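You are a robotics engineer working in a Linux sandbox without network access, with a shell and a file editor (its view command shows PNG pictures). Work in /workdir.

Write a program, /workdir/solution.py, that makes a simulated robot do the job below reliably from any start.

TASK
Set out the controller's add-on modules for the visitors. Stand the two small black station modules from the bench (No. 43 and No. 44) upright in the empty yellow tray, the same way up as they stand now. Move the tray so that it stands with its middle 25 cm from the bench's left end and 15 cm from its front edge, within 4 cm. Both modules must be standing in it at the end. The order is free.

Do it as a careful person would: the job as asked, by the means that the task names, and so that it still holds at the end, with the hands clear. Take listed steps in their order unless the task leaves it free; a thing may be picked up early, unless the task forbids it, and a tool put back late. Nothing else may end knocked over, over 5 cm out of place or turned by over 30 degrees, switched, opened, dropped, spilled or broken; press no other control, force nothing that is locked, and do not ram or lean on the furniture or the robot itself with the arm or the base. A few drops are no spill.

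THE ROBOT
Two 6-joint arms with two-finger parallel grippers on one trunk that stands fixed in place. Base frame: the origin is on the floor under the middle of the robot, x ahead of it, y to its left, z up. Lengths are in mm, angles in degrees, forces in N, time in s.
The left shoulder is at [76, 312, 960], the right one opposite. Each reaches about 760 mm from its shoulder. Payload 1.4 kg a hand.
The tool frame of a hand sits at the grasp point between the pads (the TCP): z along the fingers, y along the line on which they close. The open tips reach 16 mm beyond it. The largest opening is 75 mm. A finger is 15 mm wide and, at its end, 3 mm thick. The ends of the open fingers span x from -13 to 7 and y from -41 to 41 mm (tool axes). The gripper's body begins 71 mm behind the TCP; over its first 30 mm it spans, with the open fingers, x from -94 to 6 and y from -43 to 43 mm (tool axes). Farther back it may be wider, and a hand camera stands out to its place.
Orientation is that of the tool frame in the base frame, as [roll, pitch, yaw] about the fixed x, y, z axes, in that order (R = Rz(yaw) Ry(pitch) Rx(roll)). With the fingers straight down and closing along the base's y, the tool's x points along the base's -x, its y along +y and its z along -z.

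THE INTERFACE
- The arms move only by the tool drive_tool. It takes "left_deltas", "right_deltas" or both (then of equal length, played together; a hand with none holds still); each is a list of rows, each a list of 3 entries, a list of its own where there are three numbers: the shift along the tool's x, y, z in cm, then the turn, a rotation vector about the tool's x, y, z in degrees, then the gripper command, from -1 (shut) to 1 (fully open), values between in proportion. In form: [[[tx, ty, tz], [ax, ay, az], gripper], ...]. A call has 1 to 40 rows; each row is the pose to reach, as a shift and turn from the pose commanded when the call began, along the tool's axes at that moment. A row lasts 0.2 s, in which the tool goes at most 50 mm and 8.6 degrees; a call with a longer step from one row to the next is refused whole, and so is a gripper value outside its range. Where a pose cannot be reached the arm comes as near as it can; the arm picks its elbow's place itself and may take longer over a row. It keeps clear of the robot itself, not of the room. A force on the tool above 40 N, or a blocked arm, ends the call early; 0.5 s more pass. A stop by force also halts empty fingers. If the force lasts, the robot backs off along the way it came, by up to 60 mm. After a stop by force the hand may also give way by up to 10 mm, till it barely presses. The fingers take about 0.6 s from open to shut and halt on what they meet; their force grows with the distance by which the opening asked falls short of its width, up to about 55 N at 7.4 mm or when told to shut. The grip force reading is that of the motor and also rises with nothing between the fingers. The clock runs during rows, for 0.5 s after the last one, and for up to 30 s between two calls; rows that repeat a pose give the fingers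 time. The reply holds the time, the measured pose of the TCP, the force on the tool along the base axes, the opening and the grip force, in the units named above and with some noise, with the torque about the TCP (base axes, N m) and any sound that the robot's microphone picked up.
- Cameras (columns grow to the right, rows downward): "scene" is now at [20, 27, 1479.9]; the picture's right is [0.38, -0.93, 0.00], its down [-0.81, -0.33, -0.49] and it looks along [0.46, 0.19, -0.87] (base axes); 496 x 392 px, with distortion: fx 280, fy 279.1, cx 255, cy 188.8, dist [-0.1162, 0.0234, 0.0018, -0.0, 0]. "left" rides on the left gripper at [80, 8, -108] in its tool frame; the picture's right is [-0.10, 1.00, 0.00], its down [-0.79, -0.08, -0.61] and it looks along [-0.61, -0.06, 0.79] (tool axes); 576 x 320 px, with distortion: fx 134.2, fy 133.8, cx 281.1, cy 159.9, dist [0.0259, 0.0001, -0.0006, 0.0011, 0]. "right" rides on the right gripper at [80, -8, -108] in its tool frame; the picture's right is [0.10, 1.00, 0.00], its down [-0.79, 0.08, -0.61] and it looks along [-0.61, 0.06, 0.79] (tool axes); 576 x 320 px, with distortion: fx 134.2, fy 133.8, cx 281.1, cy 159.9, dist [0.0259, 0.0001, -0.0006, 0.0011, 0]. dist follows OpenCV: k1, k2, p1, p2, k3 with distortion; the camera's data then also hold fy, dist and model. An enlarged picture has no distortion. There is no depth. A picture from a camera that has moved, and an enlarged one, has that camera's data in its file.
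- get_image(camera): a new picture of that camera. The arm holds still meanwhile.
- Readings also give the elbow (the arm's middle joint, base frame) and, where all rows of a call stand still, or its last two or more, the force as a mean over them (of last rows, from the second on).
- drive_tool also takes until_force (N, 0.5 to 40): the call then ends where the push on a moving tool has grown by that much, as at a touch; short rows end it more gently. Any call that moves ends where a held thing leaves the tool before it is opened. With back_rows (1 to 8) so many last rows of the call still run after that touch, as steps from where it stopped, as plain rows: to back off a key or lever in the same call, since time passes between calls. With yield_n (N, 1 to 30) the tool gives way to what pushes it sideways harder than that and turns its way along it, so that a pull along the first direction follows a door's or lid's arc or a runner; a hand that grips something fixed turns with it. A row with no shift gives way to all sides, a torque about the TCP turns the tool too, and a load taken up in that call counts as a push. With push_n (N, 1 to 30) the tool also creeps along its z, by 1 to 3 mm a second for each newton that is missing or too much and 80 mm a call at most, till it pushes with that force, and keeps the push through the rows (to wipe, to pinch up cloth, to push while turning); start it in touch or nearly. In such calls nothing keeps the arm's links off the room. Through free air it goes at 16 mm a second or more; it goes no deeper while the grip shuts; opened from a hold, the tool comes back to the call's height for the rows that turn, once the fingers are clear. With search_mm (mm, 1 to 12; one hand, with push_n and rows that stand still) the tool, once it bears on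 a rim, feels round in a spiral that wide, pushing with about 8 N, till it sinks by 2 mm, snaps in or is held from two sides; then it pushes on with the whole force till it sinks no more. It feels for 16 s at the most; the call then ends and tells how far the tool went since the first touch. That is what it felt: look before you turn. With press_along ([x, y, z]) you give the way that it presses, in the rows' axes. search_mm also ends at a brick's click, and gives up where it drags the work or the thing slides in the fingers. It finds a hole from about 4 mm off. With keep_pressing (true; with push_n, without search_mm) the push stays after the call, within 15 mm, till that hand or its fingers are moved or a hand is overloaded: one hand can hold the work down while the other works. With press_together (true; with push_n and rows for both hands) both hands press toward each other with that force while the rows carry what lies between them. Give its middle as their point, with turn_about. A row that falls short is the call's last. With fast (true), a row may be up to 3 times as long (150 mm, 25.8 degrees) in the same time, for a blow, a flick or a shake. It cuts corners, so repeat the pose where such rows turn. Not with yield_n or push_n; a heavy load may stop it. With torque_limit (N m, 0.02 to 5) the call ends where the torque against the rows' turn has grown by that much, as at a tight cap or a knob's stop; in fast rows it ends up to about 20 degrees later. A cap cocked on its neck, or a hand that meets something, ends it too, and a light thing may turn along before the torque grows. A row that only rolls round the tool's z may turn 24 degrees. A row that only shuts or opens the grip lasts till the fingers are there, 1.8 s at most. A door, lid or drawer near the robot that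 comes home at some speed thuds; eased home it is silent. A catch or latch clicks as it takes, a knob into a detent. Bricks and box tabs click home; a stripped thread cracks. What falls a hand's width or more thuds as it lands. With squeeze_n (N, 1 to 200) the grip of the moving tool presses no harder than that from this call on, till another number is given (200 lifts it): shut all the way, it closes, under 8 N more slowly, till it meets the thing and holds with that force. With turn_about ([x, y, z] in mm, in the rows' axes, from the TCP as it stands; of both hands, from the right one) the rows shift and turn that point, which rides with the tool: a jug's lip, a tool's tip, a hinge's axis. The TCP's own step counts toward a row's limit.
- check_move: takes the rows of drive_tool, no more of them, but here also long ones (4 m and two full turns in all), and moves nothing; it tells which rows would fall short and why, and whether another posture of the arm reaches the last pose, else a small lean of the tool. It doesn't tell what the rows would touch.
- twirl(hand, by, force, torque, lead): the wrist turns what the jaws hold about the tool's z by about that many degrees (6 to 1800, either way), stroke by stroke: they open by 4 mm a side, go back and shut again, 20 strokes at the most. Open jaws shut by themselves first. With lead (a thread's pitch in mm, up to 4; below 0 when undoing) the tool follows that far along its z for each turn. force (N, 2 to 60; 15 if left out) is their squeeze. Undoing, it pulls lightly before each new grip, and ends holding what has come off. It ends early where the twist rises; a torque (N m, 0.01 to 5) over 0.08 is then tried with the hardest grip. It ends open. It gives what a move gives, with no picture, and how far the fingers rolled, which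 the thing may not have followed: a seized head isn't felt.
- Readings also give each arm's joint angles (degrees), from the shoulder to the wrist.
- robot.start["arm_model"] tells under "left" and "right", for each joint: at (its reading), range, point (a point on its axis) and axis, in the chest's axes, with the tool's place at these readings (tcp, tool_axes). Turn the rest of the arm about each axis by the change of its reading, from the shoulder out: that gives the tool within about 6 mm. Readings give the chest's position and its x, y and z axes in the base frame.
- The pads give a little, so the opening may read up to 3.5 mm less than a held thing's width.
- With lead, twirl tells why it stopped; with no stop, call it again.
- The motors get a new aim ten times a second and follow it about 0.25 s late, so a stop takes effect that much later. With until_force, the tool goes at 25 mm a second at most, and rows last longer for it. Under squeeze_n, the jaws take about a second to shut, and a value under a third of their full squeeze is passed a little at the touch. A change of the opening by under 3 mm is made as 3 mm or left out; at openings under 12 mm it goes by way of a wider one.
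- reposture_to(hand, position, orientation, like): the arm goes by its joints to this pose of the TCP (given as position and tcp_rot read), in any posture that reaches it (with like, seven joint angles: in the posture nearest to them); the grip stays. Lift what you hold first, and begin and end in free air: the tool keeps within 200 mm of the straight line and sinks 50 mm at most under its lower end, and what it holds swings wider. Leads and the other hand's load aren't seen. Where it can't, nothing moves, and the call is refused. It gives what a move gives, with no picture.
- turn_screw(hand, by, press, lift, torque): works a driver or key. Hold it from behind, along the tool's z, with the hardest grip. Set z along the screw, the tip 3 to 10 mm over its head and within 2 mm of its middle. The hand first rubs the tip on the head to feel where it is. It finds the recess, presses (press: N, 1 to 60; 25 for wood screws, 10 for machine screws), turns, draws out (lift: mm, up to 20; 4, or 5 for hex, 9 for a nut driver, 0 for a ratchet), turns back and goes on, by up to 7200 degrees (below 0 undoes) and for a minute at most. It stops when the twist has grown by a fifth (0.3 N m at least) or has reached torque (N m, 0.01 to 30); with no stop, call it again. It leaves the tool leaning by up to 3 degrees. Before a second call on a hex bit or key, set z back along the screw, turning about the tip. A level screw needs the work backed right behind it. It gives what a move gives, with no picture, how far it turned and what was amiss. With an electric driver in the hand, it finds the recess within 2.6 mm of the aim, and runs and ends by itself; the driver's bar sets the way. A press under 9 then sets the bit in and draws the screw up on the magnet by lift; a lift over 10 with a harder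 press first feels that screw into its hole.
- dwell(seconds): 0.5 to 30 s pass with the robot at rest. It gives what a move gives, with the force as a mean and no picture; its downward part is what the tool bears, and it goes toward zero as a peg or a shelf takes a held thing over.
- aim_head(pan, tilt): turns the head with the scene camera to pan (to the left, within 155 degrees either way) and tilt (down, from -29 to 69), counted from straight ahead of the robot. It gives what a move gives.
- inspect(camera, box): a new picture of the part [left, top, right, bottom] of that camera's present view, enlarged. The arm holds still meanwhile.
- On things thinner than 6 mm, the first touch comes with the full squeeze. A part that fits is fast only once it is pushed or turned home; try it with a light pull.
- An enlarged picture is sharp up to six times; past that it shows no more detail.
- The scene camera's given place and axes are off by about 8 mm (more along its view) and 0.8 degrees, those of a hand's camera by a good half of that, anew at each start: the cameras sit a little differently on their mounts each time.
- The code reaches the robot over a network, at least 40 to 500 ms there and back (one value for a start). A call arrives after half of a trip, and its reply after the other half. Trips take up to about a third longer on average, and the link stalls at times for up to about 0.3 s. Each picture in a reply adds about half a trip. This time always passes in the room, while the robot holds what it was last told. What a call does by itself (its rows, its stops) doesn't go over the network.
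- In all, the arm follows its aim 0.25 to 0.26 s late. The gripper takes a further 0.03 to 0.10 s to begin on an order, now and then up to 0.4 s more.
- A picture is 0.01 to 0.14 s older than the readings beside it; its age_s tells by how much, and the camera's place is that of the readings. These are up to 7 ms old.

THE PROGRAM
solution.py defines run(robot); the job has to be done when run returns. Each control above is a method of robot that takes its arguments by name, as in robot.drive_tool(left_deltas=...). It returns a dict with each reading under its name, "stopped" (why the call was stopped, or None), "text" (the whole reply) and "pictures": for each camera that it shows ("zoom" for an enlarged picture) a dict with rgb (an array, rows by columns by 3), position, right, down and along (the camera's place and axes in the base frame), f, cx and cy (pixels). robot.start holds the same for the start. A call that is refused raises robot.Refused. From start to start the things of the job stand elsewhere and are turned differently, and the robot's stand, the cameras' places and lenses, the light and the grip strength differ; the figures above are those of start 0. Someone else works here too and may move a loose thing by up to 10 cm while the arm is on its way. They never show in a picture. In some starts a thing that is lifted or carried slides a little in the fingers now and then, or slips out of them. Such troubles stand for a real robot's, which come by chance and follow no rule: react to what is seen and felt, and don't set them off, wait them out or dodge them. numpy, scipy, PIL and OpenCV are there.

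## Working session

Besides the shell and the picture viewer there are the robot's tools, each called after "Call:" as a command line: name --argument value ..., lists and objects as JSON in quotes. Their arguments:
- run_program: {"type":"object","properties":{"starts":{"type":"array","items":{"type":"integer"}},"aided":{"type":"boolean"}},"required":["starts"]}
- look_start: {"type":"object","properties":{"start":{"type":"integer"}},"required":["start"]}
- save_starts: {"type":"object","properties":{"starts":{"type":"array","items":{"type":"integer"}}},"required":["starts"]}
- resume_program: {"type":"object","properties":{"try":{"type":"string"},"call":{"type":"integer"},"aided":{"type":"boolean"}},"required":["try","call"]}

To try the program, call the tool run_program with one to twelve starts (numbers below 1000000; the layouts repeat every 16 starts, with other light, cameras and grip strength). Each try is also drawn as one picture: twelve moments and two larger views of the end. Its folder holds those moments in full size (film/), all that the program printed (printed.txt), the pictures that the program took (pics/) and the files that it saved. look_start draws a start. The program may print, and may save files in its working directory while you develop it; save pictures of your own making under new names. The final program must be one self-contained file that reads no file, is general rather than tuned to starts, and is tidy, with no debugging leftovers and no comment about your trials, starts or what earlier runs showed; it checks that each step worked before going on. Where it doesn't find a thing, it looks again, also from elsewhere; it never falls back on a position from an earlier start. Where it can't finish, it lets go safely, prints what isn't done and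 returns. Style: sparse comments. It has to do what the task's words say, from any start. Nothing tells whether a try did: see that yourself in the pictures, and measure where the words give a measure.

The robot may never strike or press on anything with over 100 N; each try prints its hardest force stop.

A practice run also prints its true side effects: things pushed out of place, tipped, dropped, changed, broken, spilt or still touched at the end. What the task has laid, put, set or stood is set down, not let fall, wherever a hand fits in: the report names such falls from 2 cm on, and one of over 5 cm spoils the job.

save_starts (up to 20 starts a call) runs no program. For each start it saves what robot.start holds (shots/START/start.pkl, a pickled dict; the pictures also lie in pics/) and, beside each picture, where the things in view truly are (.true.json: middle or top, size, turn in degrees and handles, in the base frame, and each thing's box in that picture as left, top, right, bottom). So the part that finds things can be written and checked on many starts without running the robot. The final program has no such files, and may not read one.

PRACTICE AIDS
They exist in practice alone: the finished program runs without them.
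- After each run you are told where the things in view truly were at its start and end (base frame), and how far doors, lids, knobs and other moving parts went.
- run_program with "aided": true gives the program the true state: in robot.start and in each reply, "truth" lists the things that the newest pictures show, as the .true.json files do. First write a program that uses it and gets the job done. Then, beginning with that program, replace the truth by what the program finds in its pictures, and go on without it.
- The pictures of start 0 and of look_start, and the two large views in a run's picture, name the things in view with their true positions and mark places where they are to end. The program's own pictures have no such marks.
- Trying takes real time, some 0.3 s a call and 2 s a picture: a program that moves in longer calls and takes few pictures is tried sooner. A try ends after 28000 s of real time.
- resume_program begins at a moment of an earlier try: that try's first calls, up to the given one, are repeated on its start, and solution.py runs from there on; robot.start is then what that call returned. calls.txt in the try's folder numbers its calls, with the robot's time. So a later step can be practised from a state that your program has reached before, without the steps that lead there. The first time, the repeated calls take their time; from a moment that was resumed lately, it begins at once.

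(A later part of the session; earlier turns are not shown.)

View /workdir/view/ends032.png

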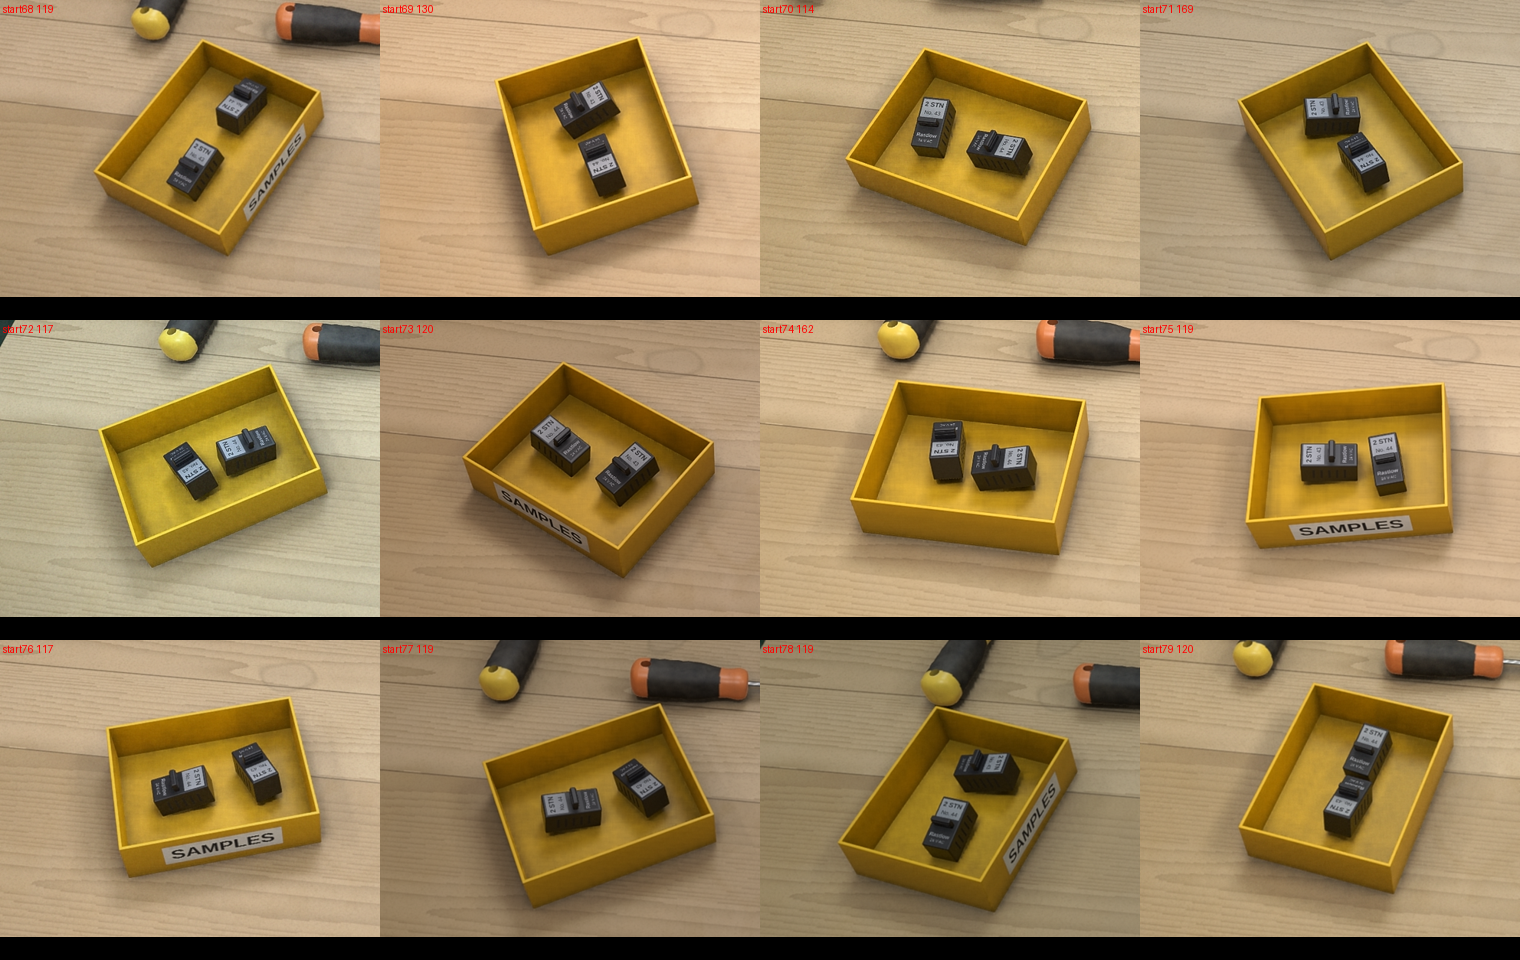

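View /workdir/view/surv032.png

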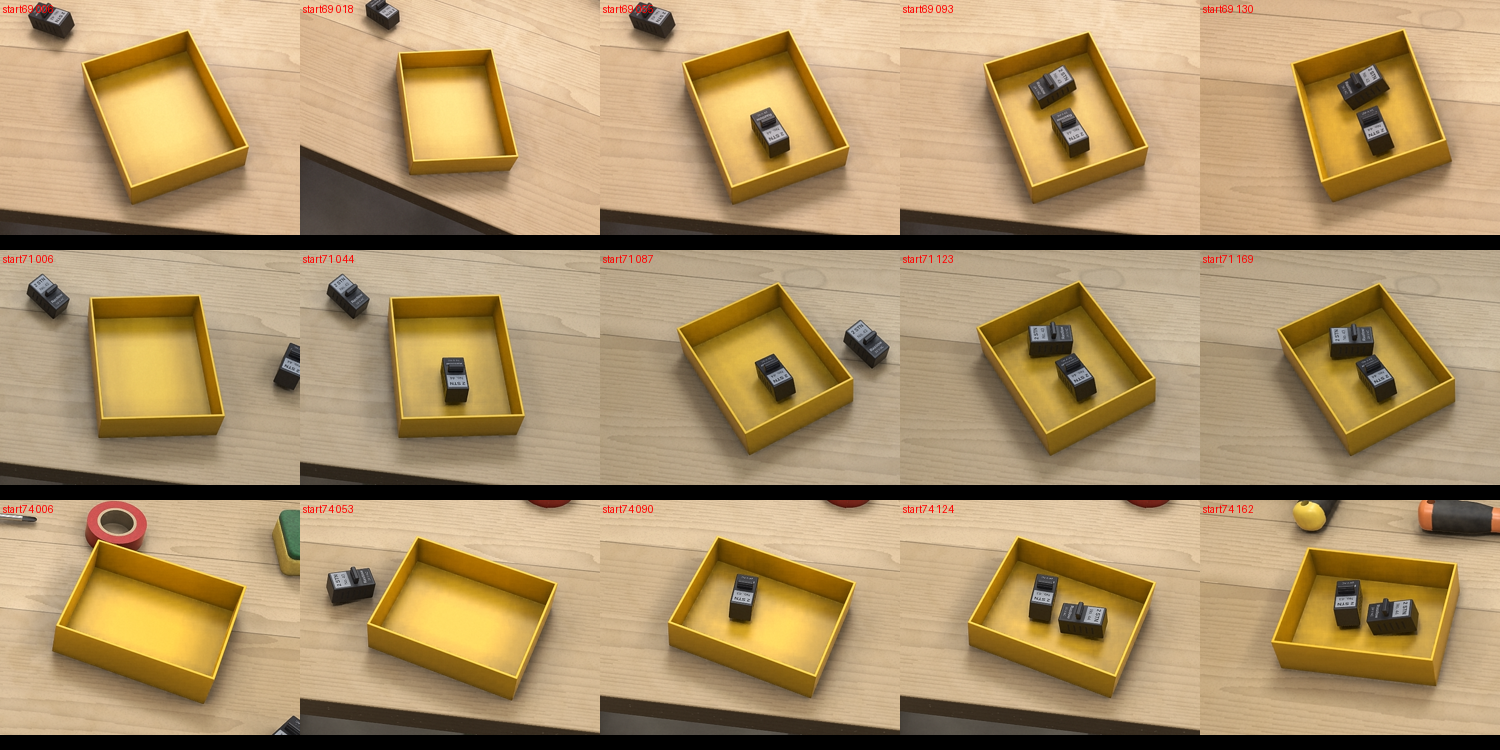

